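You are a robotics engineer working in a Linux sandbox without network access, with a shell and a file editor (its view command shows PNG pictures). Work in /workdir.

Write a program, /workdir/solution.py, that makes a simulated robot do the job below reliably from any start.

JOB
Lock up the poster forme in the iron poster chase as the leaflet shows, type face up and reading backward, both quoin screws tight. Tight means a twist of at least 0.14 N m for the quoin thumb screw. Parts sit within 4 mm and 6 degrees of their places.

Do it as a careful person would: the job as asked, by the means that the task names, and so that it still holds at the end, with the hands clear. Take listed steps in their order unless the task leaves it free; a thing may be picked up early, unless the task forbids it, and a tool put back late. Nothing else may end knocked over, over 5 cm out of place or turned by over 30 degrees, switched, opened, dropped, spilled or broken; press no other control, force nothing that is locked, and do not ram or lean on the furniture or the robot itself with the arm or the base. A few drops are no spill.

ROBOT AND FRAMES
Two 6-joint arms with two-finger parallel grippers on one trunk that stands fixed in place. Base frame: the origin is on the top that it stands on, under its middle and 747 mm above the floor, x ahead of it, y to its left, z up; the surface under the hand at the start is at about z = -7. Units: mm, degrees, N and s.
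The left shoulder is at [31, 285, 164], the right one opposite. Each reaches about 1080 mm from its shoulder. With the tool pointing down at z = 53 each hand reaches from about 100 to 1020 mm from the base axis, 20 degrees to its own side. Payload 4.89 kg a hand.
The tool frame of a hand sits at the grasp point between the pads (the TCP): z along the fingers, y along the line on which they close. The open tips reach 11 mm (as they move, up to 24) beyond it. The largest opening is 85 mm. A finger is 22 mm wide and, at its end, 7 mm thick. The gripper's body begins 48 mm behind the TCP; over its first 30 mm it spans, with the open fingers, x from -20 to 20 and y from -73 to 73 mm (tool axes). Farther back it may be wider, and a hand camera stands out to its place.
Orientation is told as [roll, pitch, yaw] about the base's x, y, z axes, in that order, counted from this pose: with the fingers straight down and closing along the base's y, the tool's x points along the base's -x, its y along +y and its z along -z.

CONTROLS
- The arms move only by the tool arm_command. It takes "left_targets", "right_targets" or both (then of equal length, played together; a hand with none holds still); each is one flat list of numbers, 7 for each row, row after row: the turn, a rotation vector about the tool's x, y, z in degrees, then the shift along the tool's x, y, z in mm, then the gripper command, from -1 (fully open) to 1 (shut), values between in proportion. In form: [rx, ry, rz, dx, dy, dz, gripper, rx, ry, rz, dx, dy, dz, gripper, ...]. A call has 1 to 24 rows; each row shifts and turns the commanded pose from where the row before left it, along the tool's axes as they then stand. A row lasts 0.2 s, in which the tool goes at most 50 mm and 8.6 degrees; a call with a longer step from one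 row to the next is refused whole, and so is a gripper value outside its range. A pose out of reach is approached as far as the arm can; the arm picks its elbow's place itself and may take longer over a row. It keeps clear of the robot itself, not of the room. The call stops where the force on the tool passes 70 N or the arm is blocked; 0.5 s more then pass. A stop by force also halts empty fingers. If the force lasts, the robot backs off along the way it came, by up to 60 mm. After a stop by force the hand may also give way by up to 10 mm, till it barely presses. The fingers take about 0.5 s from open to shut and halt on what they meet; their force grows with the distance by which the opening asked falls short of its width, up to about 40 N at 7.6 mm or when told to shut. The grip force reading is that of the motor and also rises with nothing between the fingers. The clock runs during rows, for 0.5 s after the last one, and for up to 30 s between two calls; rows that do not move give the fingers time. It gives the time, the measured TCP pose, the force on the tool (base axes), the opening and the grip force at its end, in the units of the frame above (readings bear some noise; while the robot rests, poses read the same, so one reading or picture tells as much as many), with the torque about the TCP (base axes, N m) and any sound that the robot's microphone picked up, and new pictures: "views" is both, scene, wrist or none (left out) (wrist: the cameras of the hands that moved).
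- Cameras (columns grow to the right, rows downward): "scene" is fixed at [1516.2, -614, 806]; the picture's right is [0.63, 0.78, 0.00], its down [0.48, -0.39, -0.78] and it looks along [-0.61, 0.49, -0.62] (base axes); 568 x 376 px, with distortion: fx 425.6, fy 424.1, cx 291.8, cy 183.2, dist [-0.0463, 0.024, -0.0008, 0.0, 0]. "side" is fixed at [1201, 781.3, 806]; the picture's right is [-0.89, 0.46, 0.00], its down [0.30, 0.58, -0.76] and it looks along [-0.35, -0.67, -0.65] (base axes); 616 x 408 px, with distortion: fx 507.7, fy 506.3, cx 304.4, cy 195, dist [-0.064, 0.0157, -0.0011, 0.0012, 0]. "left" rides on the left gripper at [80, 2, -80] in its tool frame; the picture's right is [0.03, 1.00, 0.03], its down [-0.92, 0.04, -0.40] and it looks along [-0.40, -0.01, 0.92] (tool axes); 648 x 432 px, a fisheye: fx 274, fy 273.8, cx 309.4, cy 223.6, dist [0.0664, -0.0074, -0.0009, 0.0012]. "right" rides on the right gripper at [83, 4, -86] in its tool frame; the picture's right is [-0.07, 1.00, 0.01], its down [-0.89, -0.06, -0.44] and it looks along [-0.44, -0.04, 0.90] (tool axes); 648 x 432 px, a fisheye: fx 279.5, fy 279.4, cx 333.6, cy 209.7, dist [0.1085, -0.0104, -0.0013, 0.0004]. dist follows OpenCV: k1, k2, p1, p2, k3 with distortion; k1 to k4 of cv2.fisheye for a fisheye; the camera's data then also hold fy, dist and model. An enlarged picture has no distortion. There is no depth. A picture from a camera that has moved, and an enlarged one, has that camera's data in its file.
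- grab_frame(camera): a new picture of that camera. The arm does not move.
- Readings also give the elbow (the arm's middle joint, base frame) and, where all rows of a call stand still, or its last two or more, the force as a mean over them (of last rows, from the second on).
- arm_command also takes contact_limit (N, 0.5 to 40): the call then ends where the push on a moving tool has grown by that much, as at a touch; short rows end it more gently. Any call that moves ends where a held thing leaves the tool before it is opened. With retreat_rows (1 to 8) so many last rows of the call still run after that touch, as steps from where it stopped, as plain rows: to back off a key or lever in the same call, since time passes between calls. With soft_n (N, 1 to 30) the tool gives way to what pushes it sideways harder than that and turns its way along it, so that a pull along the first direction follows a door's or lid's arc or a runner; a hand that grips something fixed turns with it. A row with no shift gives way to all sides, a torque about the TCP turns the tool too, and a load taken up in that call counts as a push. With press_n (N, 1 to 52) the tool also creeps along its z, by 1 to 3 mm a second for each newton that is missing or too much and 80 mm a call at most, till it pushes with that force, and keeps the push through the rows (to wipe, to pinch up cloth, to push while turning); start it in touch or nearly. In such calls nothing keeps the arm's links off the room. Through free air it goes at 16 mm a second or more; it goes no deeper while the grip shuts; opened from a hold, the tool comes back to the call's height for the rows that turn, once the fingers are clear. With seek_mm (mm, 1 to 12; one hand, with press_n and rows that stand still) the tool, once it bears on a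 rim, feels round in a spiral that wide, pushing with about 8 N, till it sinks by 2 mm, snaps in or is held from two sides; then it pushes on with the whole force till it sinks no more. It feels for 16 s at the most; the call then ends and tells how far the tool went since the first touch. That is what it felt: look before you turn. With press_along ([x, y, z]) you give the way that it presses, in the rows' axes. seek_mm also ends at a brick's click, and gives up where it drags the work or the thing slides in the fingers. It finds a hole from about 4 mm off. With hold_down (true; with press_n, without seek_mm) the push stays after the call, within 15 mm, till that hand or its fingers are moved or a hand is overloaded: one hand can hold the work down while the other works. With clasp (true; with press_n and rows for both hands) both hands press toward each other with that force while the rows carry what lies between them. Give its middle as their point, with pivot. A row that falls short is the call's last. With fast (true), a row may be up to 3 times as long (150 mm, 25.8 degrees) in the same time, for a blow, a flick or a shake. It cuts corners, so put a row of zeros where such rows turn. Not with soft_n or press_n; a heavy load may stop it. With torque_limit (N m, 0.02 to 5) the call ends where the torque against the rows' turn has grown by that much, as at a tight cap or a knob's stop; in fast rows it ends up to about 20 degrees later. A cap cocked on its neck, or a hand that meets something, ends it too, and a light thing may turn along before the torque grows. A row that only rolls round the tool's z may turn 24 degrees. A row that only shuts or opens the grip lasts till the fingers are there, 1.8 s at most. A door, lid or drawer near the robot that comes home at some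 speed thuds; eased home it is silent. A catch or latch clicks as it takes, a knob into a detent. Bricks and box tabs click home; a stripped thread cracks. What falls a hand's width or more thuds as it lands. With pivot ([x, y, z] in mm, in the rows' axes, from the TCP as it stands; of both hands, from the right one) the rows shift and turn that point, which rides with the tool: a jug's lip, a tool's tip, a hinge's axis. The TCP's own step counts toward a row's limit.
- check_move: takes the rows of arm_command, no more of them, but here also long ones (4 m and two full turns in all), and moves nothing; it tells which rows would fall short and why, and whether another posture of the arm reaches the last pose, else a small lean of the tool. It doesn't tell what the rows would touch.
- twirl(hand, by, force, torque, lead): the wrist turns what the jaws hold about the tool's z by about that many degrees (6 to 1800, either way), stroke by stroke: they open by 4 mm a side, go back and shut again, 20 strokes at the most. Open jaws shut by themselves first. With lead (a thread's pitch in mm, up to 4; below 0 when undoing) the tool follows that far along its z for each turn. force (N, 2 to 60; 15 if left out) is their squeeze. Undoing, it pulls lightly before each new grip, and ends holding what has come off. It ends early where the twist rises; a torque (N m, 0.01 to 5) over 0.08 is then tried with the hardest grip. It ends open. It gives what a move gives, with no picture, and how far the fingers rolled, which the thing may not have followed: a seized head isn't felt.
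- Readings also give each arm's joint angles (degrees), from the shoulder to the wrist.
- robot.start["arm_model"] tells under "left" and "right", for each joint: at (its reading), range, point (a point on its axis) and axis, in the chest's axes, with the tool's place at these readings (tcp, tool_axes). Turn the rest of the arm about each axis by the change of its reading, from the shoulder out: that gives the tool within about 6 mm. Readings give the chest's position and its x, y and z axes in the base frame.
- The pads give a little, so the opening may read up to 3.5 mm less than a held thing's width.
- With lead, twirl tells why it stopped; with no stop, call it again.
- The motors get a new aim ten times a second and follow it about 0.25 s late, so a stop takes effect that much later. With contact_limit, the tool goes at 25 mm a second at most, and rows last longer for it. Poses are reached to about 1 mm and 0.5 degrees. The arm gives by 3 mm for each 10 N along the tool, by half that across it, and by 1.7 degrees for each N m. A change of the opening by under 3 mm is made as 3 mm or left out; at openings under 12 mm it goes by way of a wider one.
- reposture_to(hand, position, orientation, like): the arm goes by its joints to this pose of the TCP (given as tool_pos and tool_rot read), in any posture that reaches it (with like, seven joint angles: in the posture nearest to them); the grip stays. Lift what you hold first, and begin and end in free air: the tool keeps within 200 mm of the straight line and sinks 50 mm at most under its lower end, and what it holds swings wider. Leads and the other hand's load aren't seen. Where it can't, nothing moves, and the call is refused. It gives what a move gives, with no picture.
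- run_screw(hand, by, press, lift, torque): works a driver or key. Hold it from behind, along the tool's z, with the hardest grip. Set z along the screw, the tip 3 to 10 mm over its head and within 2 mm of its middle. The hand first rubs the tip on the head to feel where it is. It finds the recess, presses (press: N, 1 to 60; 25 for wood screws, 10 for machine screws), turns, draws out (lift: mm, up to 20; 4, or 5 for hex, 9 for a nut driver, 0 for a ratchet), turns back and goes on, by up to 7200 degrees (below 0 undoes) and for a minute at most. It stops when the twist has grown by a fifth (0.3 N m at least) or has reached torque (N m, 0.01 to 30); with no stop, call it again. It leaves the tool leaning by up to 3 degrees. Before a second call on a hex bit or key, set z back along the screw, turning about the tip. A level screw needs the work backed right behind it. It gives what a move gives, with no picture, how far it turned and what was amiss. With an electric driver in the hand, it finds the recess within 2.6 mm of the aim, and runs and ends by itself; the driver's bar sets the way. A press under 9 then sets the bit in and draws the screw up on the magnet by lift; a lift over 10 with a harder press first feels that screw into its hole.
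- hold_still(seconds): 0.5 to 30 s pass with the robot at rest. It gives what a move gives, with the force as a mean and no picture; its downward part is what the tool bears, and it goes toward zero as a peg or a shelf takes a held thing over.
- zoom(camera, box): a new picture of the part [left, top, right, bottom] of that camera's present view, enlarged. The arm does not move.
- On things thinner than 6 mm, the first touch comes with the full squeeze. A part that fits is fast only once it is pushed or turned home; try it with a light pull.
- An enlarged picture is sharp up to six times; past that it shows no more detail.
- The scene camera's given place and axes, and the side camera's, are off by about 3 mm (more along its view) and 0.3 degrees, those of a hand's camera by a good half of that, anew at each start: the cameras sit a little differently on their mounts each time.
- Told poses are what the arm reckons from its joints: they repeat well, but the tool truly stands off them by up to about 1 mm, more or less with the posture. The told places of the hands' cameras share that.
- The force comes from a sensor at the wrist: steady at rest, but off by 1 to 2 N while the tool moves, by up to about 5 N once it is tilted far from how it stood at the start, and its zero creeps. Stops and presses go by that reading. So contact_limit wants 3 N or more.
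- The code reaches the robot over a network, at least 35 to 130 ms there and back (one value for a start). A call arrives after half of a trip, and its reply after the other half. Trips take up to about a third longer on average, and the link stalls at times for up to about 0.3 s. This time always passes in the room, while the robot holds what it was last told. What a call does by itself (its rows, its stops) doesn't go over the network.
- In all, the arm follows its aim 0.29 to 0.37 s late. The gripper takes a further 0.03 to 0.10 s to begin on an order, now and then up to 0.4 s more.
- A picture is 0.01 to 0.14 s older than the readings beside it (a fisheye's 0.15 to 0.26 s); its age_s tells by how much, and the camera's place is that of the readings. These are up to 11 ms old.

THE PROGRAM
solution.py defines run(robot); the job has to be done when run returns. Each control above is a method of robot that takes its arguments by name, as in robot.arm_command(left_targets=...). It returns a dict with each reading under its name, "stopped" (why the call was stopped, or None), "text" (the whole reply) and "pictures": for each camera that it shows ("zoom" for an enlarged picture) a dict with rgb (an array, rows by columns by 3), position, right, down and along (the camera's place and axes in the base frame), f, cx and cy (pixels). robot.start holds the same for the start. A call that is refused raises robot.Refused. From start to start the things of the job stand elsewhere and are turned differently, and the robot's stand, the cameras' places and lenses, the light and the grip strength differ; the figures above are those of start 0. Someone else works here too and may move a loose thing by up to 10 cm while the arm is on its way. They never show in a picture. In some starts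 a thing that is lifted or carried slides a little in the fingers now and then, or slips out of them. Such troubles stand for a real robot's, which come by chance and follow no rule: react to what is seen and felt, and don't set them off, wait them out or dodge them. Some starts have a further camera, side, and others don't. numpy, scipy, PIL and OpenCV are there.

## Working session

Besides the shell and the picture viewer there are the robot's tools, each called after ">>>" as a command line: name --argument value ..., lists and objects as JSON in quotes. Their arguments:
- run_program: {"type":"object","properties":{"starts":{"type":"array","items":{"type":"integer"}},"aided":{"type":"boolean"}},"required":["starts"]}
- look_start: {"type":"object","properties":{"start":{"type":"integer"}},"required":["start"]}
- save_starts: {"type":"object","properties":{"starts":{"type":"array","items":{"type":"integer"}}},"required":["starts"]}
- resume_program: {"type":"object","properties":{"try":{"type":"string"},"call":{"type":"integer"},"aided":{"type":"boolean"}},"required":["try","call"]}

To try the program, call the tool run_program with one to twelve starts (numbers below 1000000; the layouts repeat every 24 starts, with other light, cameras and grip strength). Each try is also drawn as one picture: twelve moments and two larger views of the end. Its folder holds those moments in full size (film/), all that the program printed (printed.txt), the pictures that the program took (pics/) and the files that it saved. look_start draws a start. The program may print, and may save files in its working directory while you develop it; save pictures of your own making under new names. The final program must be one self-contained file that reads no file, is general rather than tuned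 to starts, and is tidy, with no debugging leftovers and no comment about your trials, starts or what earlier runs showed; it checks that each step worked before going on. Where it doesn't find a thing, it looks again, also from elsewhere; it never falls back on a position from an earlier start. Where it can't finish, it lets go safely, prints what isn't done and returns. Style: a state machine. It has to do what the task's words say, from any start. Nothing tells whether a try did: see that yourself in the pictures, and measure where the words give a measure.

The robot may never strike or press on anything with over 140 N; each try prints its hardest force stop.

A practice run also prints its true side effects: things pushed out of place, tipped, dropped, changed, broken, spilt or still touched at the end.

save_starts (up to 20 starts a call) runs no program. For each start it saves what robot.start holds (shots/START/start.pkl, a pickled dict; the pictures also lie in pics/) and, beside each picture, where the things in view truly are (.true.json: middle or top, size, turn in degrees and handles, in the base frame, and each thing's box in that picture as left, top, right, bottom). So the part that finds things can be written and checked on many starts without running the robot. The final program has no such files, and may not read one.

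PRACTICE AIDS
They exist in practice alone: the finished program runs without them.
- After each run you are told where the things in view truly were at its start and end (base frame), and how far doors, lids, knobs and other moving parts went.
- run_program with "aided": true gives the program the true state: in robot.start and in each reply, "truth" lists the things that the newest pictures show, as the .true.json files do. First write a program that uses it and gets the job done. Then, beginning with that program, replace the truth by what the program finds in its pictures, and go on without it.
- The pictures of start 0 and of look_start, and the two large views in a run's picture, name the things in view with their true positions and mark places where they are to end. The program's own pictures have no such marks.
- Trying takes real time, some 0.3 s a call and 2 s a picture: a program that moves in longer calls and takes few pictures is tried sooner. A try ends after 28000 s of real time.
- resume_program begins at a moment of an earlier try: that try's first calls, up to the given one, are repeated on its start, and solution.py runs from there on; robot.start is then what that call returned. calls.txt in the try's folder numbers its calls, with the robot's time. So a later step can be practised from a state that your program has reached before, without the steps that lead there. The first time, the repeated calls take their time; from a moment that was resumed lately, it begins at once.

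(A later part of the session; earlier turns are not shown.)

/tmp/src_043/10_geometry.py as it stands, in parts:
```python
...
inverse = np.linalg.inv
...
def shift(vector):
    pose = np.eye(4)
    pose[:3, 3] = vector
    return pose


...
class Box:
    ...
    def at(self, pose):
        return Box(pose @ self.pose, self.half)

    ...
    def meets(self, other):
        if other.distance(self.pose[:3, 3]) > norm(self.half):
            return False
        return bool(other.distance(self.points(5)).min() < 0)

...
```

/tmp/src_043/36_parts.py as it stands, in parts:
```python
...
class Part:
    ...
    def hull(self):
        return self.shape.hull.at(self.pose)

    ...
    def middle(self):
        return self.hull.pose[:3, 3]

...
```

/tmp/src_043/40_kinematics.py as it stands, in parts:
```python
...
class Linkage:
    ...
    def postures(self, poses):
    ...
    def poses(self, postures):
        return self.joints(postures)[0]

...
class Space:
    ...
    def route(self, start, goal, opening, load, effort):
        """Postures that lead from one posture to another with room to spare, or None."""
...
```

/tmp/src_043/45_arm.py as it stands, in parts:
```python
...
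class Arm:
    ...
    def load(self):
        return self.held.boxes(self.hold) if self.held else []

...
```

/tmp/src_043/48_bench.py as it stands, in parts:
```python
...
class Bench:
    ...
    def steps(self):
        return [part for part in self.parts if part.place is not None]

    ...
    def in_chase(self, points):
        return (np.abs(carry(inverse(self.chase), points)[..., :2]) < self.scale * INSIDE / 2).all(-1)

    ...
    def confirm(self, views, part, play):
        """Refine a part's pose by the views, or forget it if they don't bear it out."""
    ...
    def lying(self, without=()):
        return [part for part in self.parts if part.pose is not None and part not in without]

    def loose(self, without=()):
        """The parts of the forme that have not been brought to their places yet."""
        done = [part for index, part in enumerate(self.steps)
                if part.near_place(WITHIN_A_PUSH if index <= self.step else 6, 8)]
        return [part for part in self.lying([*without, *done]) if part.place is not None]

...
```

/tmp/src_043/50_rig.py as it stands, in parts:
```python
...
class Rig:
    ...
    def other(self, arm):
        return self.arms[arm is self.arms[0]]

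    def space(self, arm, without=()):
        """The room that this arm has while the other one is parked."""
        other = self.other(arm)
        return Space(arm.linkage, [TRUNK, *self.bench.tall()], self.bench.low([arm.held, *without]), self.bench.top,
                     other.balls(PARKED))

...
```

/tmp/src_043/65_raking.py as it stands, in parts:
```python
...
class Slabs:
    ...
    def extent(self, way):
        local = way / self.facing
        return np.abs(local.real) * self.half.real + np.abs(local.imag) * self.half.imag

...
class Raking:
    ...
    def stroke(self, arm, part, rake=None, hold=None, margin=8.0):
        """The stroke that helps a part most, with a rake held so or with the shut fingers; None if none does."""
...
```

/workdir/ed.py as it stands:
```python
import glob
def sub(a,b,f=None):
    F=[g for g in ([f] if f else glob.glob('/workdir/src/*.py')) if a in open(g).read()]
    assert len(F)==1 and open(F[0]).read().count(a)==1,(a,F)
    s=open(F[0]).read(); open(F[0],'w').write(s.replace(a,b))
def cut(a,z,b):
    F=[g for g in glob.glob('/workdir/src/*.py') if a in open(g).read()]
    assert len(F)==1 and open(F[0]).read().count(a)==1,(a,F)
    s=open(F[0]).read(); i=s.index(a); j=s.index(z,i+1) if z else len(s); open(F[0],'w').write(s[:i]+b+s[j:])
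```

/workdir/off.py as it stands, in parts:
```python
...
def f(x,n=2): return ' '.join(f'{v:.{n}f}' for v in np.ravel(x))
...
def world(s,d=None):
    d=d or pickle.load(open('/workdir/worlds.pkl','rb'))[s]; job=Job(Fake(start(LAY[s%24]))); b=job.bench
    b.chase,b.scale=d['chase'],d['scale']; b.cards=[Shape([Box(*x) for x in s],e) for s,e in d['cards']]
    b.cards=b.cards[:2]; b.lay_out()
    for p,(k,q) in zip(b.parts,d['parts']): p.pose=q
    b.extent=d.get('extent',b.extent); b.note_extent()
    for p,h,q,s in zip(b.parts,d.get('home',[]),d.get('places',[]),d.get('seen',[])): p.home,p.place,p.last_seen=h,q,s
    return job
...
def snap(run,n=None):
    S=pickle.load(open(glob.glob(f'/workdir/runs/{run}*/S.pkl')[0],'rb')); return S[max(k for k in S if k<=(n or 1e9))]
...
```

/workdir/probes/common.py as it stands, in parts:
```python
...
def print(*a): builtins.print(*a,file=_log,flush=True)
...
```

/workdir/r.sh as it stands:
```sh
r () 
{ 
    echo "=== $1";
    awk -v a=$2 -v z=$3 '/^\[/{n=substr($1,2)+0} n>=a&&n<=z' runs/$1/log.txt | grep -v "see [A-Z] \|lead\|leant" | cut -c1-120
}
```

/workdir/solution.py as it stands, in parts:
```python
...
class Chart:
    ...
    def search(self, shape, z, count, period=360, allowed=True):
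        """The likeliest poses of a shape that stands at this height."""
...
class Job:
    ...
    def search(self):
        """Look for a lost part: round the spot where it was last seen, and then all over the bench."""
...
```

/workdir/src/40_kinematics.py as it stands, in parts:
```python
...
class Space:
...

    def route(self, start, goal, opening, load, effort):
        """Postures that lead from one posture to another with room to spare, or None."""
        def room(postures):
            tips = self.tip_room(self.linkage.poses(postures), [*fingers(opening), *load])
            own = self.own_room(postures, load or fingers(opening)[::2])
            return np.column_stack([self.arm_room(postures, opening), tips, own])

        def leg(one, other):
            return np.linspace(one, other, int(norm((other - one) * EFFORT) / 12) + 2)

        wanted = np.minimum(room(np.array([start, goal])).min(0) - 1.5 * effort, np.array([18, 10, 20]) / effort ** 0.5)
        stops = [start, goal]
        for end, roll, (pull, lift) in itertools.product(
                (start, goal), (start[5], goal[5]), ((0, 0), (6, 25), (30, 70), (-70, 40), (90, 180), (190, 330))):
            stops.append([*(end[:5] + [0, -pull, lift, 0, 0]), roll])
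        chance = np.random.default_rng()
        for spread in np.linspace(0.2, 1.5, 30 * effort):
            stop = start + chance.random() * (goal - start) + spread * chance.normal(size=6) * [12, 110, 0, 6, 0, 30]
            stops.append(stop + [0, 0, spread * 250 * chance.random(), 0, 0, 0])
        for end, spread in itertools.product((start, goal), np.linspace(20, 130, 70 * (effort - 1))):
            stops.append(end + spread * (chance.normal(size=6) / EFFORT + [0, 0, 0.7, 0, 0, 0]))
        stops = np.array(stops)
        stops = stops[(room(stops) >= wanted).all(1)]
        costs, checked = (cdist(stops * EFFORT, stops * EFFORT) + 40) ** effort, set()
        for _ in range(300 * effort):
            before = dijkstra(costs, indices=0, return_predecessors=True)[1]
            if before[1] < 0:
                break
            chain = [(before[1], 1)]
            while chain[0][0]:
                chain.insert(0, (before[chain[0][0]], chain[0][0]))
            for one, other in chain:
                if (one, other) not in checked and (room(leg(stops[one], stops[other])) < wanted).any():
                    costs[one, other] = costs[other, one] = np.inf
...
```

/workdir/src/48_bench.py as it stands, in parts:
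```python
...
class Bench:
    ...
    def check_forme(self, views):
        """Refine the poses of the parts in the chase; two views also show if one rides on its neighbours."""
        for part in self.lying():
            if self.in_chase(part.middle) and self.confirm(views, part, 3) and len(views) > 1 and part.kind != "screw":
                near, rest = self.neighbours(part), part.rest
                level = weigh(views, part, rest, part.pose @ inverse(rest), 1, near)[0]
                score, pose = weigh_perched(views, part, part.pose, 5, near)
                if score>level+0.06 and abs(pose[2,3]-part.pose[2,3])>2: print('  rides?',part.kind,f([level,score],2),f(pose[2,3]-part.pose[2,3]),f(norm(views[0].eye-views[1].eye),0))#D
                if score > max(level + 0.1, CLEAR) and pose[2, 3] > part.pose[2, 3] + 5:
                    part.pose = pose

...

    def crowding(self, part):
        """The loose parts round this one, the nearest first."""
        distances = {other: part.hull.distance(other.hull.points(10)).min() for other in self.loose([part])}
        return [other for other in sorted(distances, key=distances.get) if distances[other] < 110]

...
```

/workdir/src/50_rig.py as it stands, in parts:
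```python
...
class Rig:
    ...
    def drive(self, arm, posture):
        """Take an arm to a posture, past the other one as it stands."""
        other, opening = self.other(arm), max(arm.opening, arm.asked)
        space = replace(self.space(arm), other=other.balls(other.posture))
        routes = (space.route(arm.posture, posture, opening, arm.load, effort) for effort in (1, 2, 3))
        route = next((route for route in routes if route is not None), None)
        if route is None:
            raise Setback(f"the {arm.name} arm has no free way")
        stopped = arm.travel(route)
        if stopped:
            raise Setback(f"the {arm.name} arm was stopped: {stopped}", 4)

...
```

View /workdir/v/a.png

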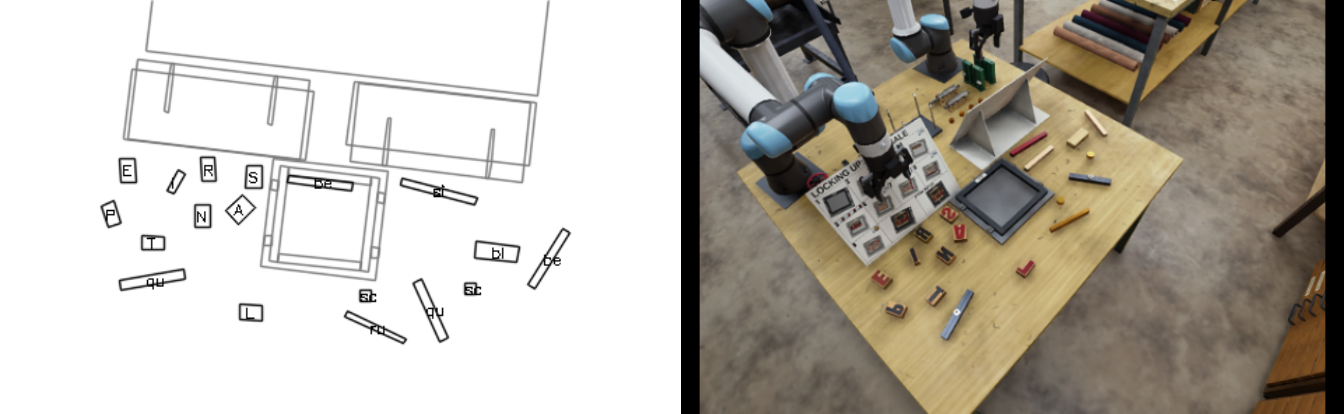

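```bash
cd /workdir && export OMP_NUM_THREADS=1 OPENBLAS_NUM_THREADS=1; source r.sh; awk -v a=750 -v z=900 '/^\[/{n=substr($1,2)+0} n>=a&&n<=z' runs/044_start271/log.txt | grep -v "lead\|see [TNIRPELA] \|see screw\|see block" | cut -c1-110 | head -70; r 044_start256 275 300; r 044_start260 870 900
```

```text
[750] PLAN quoin t 1279.8
  quoin right 14 0 in
  see quoin 0.77 moved -0.2 -0.4 -0.1 at 43.2 70.2
  grip 14.2 14.0 84.8 err 0.3 0.7 0.1 F 0.2 -0.8 1.1 lean 0
  !! 760 stopped in row 3 (right hand): the held thing left the tool; the commanded pose is now the measured o
Setback: the quoin has slipped out of the jaws.
[760] RECOVER quoin t 1298.2
[760] SEARCH quoin t 1298.2
  perches 0.70 0.86 0.86 0.86 0.86 0.87
  found 789 -60 25 10 1.00
[766] INSPECT quoin t 1307.8
  see beech stick 0.79 moved -0.1 -0.2 -0.0 at 1.9 0.2
  see rule 0.70 moved -0.6 0.0 -0.1 at 0.1 0.4
  rides? E 0.76 0.82 2.6 119
  rides? A 0.68 0.75 2.4 119
  see S 0.02 moved -1.8 -0.2 0.3 at 0.2 -0.2
  see beech stick 0.76 moved 0.1 -0.4 -0.0 at -0.1 -0.2
  see side stick 0.82 moved 0.0 -0.0 -0.0 at 0.7 -2.2
  see quoin 0.87 moved -0.2 0.1 -0.0 at 43.0 70.8
[772] SEARCH S t 1327.5
  perches 0.35 0.36 0.37 0.39 0.39 0.43
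  perches 0.37 0.40 0.44 0.49 0.51 0.57
  see quoin 0.79 moved 0.1 -1.3 -0.1 at 100.3 -153.4
Setback: the letter S was not found.
[816] RECOVER S t 1488.5
[816] SEARCH S t 1488.5
  perches 0.67 0.67 0.67 0.68 0.68 0.69
  found 675 -151 15 75 0.36
[824] PLAN S t 1508.6
  quoin right 53 24 stage
  see quoin 0.86 moved 0.2 -0.2 -0.1 at 42.9 70.6
  grip 18.9 18.9 93.8 err 0.1 -0.3 -0.1 F -0.1 -0.9 0.7 lean 0
  hold -0.3 -0.3 0.3 r -0.1 0.1 0.1 0.87 0.78 0.78
  hold 0.2 0.1 -0.4 r -0.1 -0.0 0.1 0.85 0.77 0.77
  lowered 0.8 off 0.4 0.2 0.8 F -0.3 -1.0 -1.7
[842] PLAN S t 1558.6
  S right 2262 34 stage
  see S 0.02 moved -2.8 4.9 -0.0 at -101.0 129.7
Setback: the letter S is not where it was.
[846] RECOVER S t 1567.3
[847] SEARCH S t 1569.0
  found 810 -57 3 86 1.00
[853] INSPECT quoin t 1578.5
  see beech stick 0.76 moved -0.0 0.1 -0.2 at 2.1 0.2
  see rule 0.79 moved 0.5 0.1 -0.5 at 0.2 -0.1
  see S 0.85 moved -0.4 0.5 -1.1 at 0.2 -0.3
  see beech stick 0.78 moved -0.0 0.3 -0.0 at 0.2 -0.1
  see side stick 0.87 moved 0.1 0.0 -0.0 at 0.6 -2.2
[859] PLAN quoin t 1590.7
  quoin right 14 0 in
  see quoin 0.80 moved -0.0 -0.0 -0.0 at -138.3 16.9
  grip 14.2 14.0 85.2 err 0.0 0.1 -0.4 F -0.5 -1.1 0.8 lean 0
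  hold -0.0 0.0 -0.6 r 0.1 -0.2 0.0 0.92 0.84 0.85
  hold -0.4 0.1 0.3 r -0.1 -0.1 -0.0 0.92 0.84 0.84
  lowered 0.6 off 0.4 -0.6 0.6 F -0.9 -1.1 -0.7
  see quoin 0.85 moved -0.1 0.0 0.0 at 0.4 -0.3
[883] PUSH side stick t 1626.0
  pushed False open 32 4.5 7.0 F -1.1 2.7 0.3
  see side stick 0.83 moved -0.1 -0.7 1.3 at 0.7 0.7
[894] PLAN quoin t 1642.7
  quoin right 560 102 stage
  see quoin 0.85 moved 0.1 -1.1 -0.0 at 100.1 -152.2
  grip 18.9 18.9 89.5 err 0.1 -0.3 1.8 F -0.5 -0.7 4.7 lean 6
  hold 0.6 -0.2 -0.6 r -0.6 0.3 0.3 0.96 0.87 0.87 0.59 0.59
  hold 0.3 -0.1 0.0 r -0.1 -0.3 -0.1 0.92 0.85 0.84 0.60 0.57
  lowered 0.1 off -0.2 -0.3 0.1 F -0.3 -1.4 1.1
=== 044_start256
[275] PLAN I t 517.7
  I right 43 14 in
  grip 47.8 48.1 57.8 err -0.1 -0.2 0.2 F -0.1 0.9 1.1 lean 0
  hold 3.6 -0.5 -5.4 r 0.1 -1.2 0.1 0.64 0.65 0.69 0.30
  hold -0.6 -0.0 -0.2 r 0.0 -0.4 -0.0 0.73 0.65 0.65 0.38
  lowered 19.2 off 0.3 -0.2 19.2 F -0.1 1.1 1.6
  hold 0.2 0.2 0.1 r -0.0 -0.1 0.1 0.76 0.68 0.67 0.36
  lowered 5.2 off 0.2 0.1 5.2 F -0.4 0.8 0.9
  hold 0.1 -0.3 -0.3 r -0.1 0.0 -0.1 0.77 0.69 0.69 0.32
  lowered 5.3 off -0.2 -1.2 5.3 F -0.5 0.7 0.5
Setback: the letter I does not go down into the chase.
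=== 044_start260
[870] PLAN quoin t 1484.3
  quoin right 39 6 in
  see quoin 0.93 moved -0.1 0.5 0.1 at -427.9 -44.4
  grip 14.5 14.4 32.0 err -0.2 -0.4 0.8 F -0.4 -0.7 1.5 lean 0
  hold 0.2 -0.1 0.4 r -0.0 -0.9 -0.0 0.96 0.88 0.89
  hold -0.1 0.1 0.3 r -0.1 -0.8 -0.1 0.90 0.82 0.82
  lowered 7.4 off 0.3 0.4 7.4 F -0.6 -0.8 -1.2
  hold -0.1 -0.1 -0.7 r 0.3 0.0 0.2 0.78 0.70 0.70
  lowered 7.9 off -0.6 -0.3 7.9 F -0.4 -0.6 -1.6
  hold 0.5 -0.1 0.0 r 0.3 -0.2 0.2 0.80 0.72 0.72
  lowered 8.0 off 0.7 -0.3 8.0 F 0.0 -0.5 -1.4
  hold -0.1 -0.2 0.1 r 0.2 -0.0 0.0 0.79 0.71 0.72
  lowered 7.8 off 0.5 0.4 7.8 F -0.3 -0.5 -1.0
  hold 0.1 0.2 -0.7 r 0.3 -0.1 0.2 0.81 0.74 0.74
  lowered 8.4 off 0.0 -0.2 8.4 F -0.1 -0.4 -1.3
Setback: the quoin does not go down into the chase.
```

```bash
cd /workdir && export OMP_NUM_THREADS=1 OPENBLAS_NUM_THREADS=1; cp -r src /tmp/src_044; grep -n "\.route(" src/* | cut -c1-170; grep -n -A12 "def meets" src/10_geometry.py; grep -n -A3 "    def at(self" src/10_geometry.py; grep -n "^EFFORT" src/*; cat > e.py <<'E'
from ed import *
sub('''    def route(self, start, goal, opening, load, effort):
        """Postures that lead from one posture to another with room to spare, or None."""
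''','''    def route(self, start, goal, opening, load, extent, effort):
        """Postures that lead from one to another with room to spare and the load well within the extent, or None."""
''')
sub('''        chance = np.random.default_rng()
        for spread in np.linspace(0.2''','''        stops += [end + [swing, -30, 15, 0, 0, 0] for end in (start, goal) for swing in (-10, 10)]
        chance = np.random.default_rng()
        for spread in np.linspace(0.2''')
sub('''        for _ in range(300 * effort):
            before''','''        if load:
            middles = (self.linkage.poses(stops) @ load[0].pose)[:, :2, 3]
            risks = np.clip(1 - np.minimum(middles - extent[0], extent[1] - middles).min(1) / 130, 0, 2)
            costs *= 1 + 3 * np.maximum.outer(risks, risks)
        for _ in range(300 * effort):
            before''')
sub('''        routes = (space.route(arm.posture, posture, opening, arm.load, effort) for effort in (1, 2, 3))
''','''        routes = (space.route(arm.posture, posture, opening, arm.load, self.bench.extent, effort)
                  for effort in (1, 2, 3))
''')
sub('''        for part in self.lying():
            if self.in_chase(part.middle) and self.confirm(''','''        for part in self.lying(self.covered()):
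            if self.in_chase(part.middle) and self.confirm(''')
sub('''    def crowding(self, part):''','''    def covered(self):
        """The parts that have a loose one lying on top of them."""
        return [part for part in self.lying() for other in self.loose([part])
                if other.middle[2] > part.middle[2] + 10 and other.hull.meets(part.hull.at(shift(Z * 12)))]

    def crowding(self, part):''')
E
python e.py; cat > t.py <<'E'
from off import *
job=world(271,snap('044_start271',766)); b=job.bench; b.step=13; print([p.kind for p in b.covered()])
job=world(271,snap('044_start271')); b=job.bench; b.step=16; print([p.kind for p in b.covered()])
job=world(250,snap('044_start250',104)); b=job.bench; b.step=1; arm=job.rig.arms[1]; p=b.steps[11]
start_=np.array([-33,487,63,29,45,-128.]); T=arm.linkage.poses(start_)[0]; arm.held=p; arm.hold=inverse(T)@shift(40*Z)@p.pose; arm.gripped=18
k=job.raking.stroke(arm,b.steps[6],p,arm.hold,8); goal=arm.linkage.postures(shift(40*Z)@k.start)[0]
sp=job.rig.space(arm)
for ext in (np.array([[-1e4,-1e4],[1e4,1e4]]),b.extent,b.extent,b.extent):
    t=time.time(); R=sp.route(start_,goal,18,arm.load,ext,1); M=(arm.linkage.poses(R)@arm.load[0].pose)[:,:3,3]
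    print(f(time.time()-t),' | '.join(f(m,0) for m in M[::len(M)//7]))
E
python t.py
```

```text
src/50_rig.py:47:        routes = (space.route(arm.posture, posture, opening, arm.load, effort) for effort in (1, 2, 3))
113:    def meets(self, other):
114-        if other.distance(self.pose[:3, 3]) > norm(self.half):
115-            return False
116-        return bool(other.distance(self.points(5)).min() < 0)
117-
118-    def hides(self, eye, points):
119-        """Which points are out of sight of the eye behind the box."""
120-        local = inverse(self.pose)
121-        start = carry(local, points)
122-        ray = carry(local, eye) - start + 1e-9
123-        one, other = (-self.half + 0.05 - start) / ray, (self.half - 0.05 - start) / ray
124-        enter, leave = np.minimum(one, other).max(-1), np.maximum(one, other).min(-1)
125-        return (enter < leave) & (leave > 0) & (enter < 1)
102:    def at(self, pose):
103-        return Box(pose @ self.pose, self.half)
104-
105-    def grown(self, margin):
src/40_kinematics.py:12:EFFORT = np.array([12.0, 1.0, 1.0, 5.0, 5.0, 2.0])
['beech stick', 'R', 'P', 'rule', 'S', 'beech stick', 'side stick']
[]
0.12 843 476 46 | 879 449 65 | 916 422 81 | 953 397 96 | 993 371 112 | 1021 331 120 | 1037 255 116 | 1047 175 116
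0.08 843 476 46 | 807 371 86 | 801 304 217 | 787 238 348 | 808 191 314 | 847 142 223 | 909 110 154 | 1050 133 117
0.03 843 476 46 | 836 430 137 | 852 388 174 | 884 334 175 | 909 277 177 | 930 217 182 | 984 181 150 | 1050 133 117
0.08 843 476 46 | 856 442 99 | 868 414 148 | 880 395 191 | 910 313 156 | 932 222 122 | 973 195 115 | 1022 158 114
```

```bash
cd /workdir && export OMP_NUM_THREADS=1 OPENBLAS_NUM_THREADS=1; cp /tmp/src_044/40_kinematics.py /tmp/src_044/50_rig.py src/; diff -r src /tmp/src_044; python build.py final; awk 'length>120' solution.py; python build.py probes/full.py; python - <<'E'
import glob,re
# height of the hand at each slip
for d in sorted(glob.glob('/workdir/runs/04[1-4]_*')):
    for l in open(d+'/calls2.txt'):
        if 'left the tool' in l: w=l.split(); print(d[-3:],w[3:6],re.search(r'row \d+',l)[0],end='; ')
E
```

```text
diff -r src/48_bench.py /tmp/src_044/48_bench.py
166c166
<         for part in self.lying(self.covered()):
---
>         for part in self.lying():
183,187d182
< 
<     def covered(self):
<         """The parts that have a loose one lying on top of them."""
<         return [part for part in self.lying() for other in self.loose([part])
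<                 if other.middle[2] > part.middle[2] + 10 and other.hull.meets(part.hull.at(shift(Z * 12)))]
218 ['871.7', '-286.6', '60.8'] row 11; 218 ['894.7', '-158.6', '97.3'] row 4; 218 ['831.8', '69.2', '72.9'] row 20; 223 ['941.6', '-205.6', '57.5'] row 3; 223 ['943.2', '-88.2', '188.9'] row 8; 223 ['975.2', '-317.2', '332.5'] row 6; 230 ['794.8', '-190.0', '64.5'] row 7; 230 ['825.0', '-293.1', '61.2'] row 6; 239 ['875.3', '-243.1', '70.5'] row 8; 239 ['757.9', '185.1', '99.0'] row 6; 244 ['819.0', '66.1', '58.9'] row 5; 244 ['855.5', '-324.1', '78.2'] row 12; 245 ['830.8', '319.9', '67.9'] row 3; 245 ['881.4', '232.6', '82.2'] row 8; 249 ['845.1', '-126.0', '69.1'] row 3; 250 ['864.2', '525.5', '112.6'] row 5; 250 ['770.6', '-421.5', '62.1'] row 6; 252 ['794.1', '-89.0', '75.4'] row 11; 252 ['828.6', '184.1', '71.2'] row 5; 252 ['857.5', '184.7', '65.9'] row 7; 253 ['746.4', '241.9', '68.2'] row 16; 253 ['886.8', '222.5', '65.3'] row 9; 262 ['872.2', '244.8', '76.5'] row 3; 271 ['789.5', '-59.7', '105.5'] row 3; 
```

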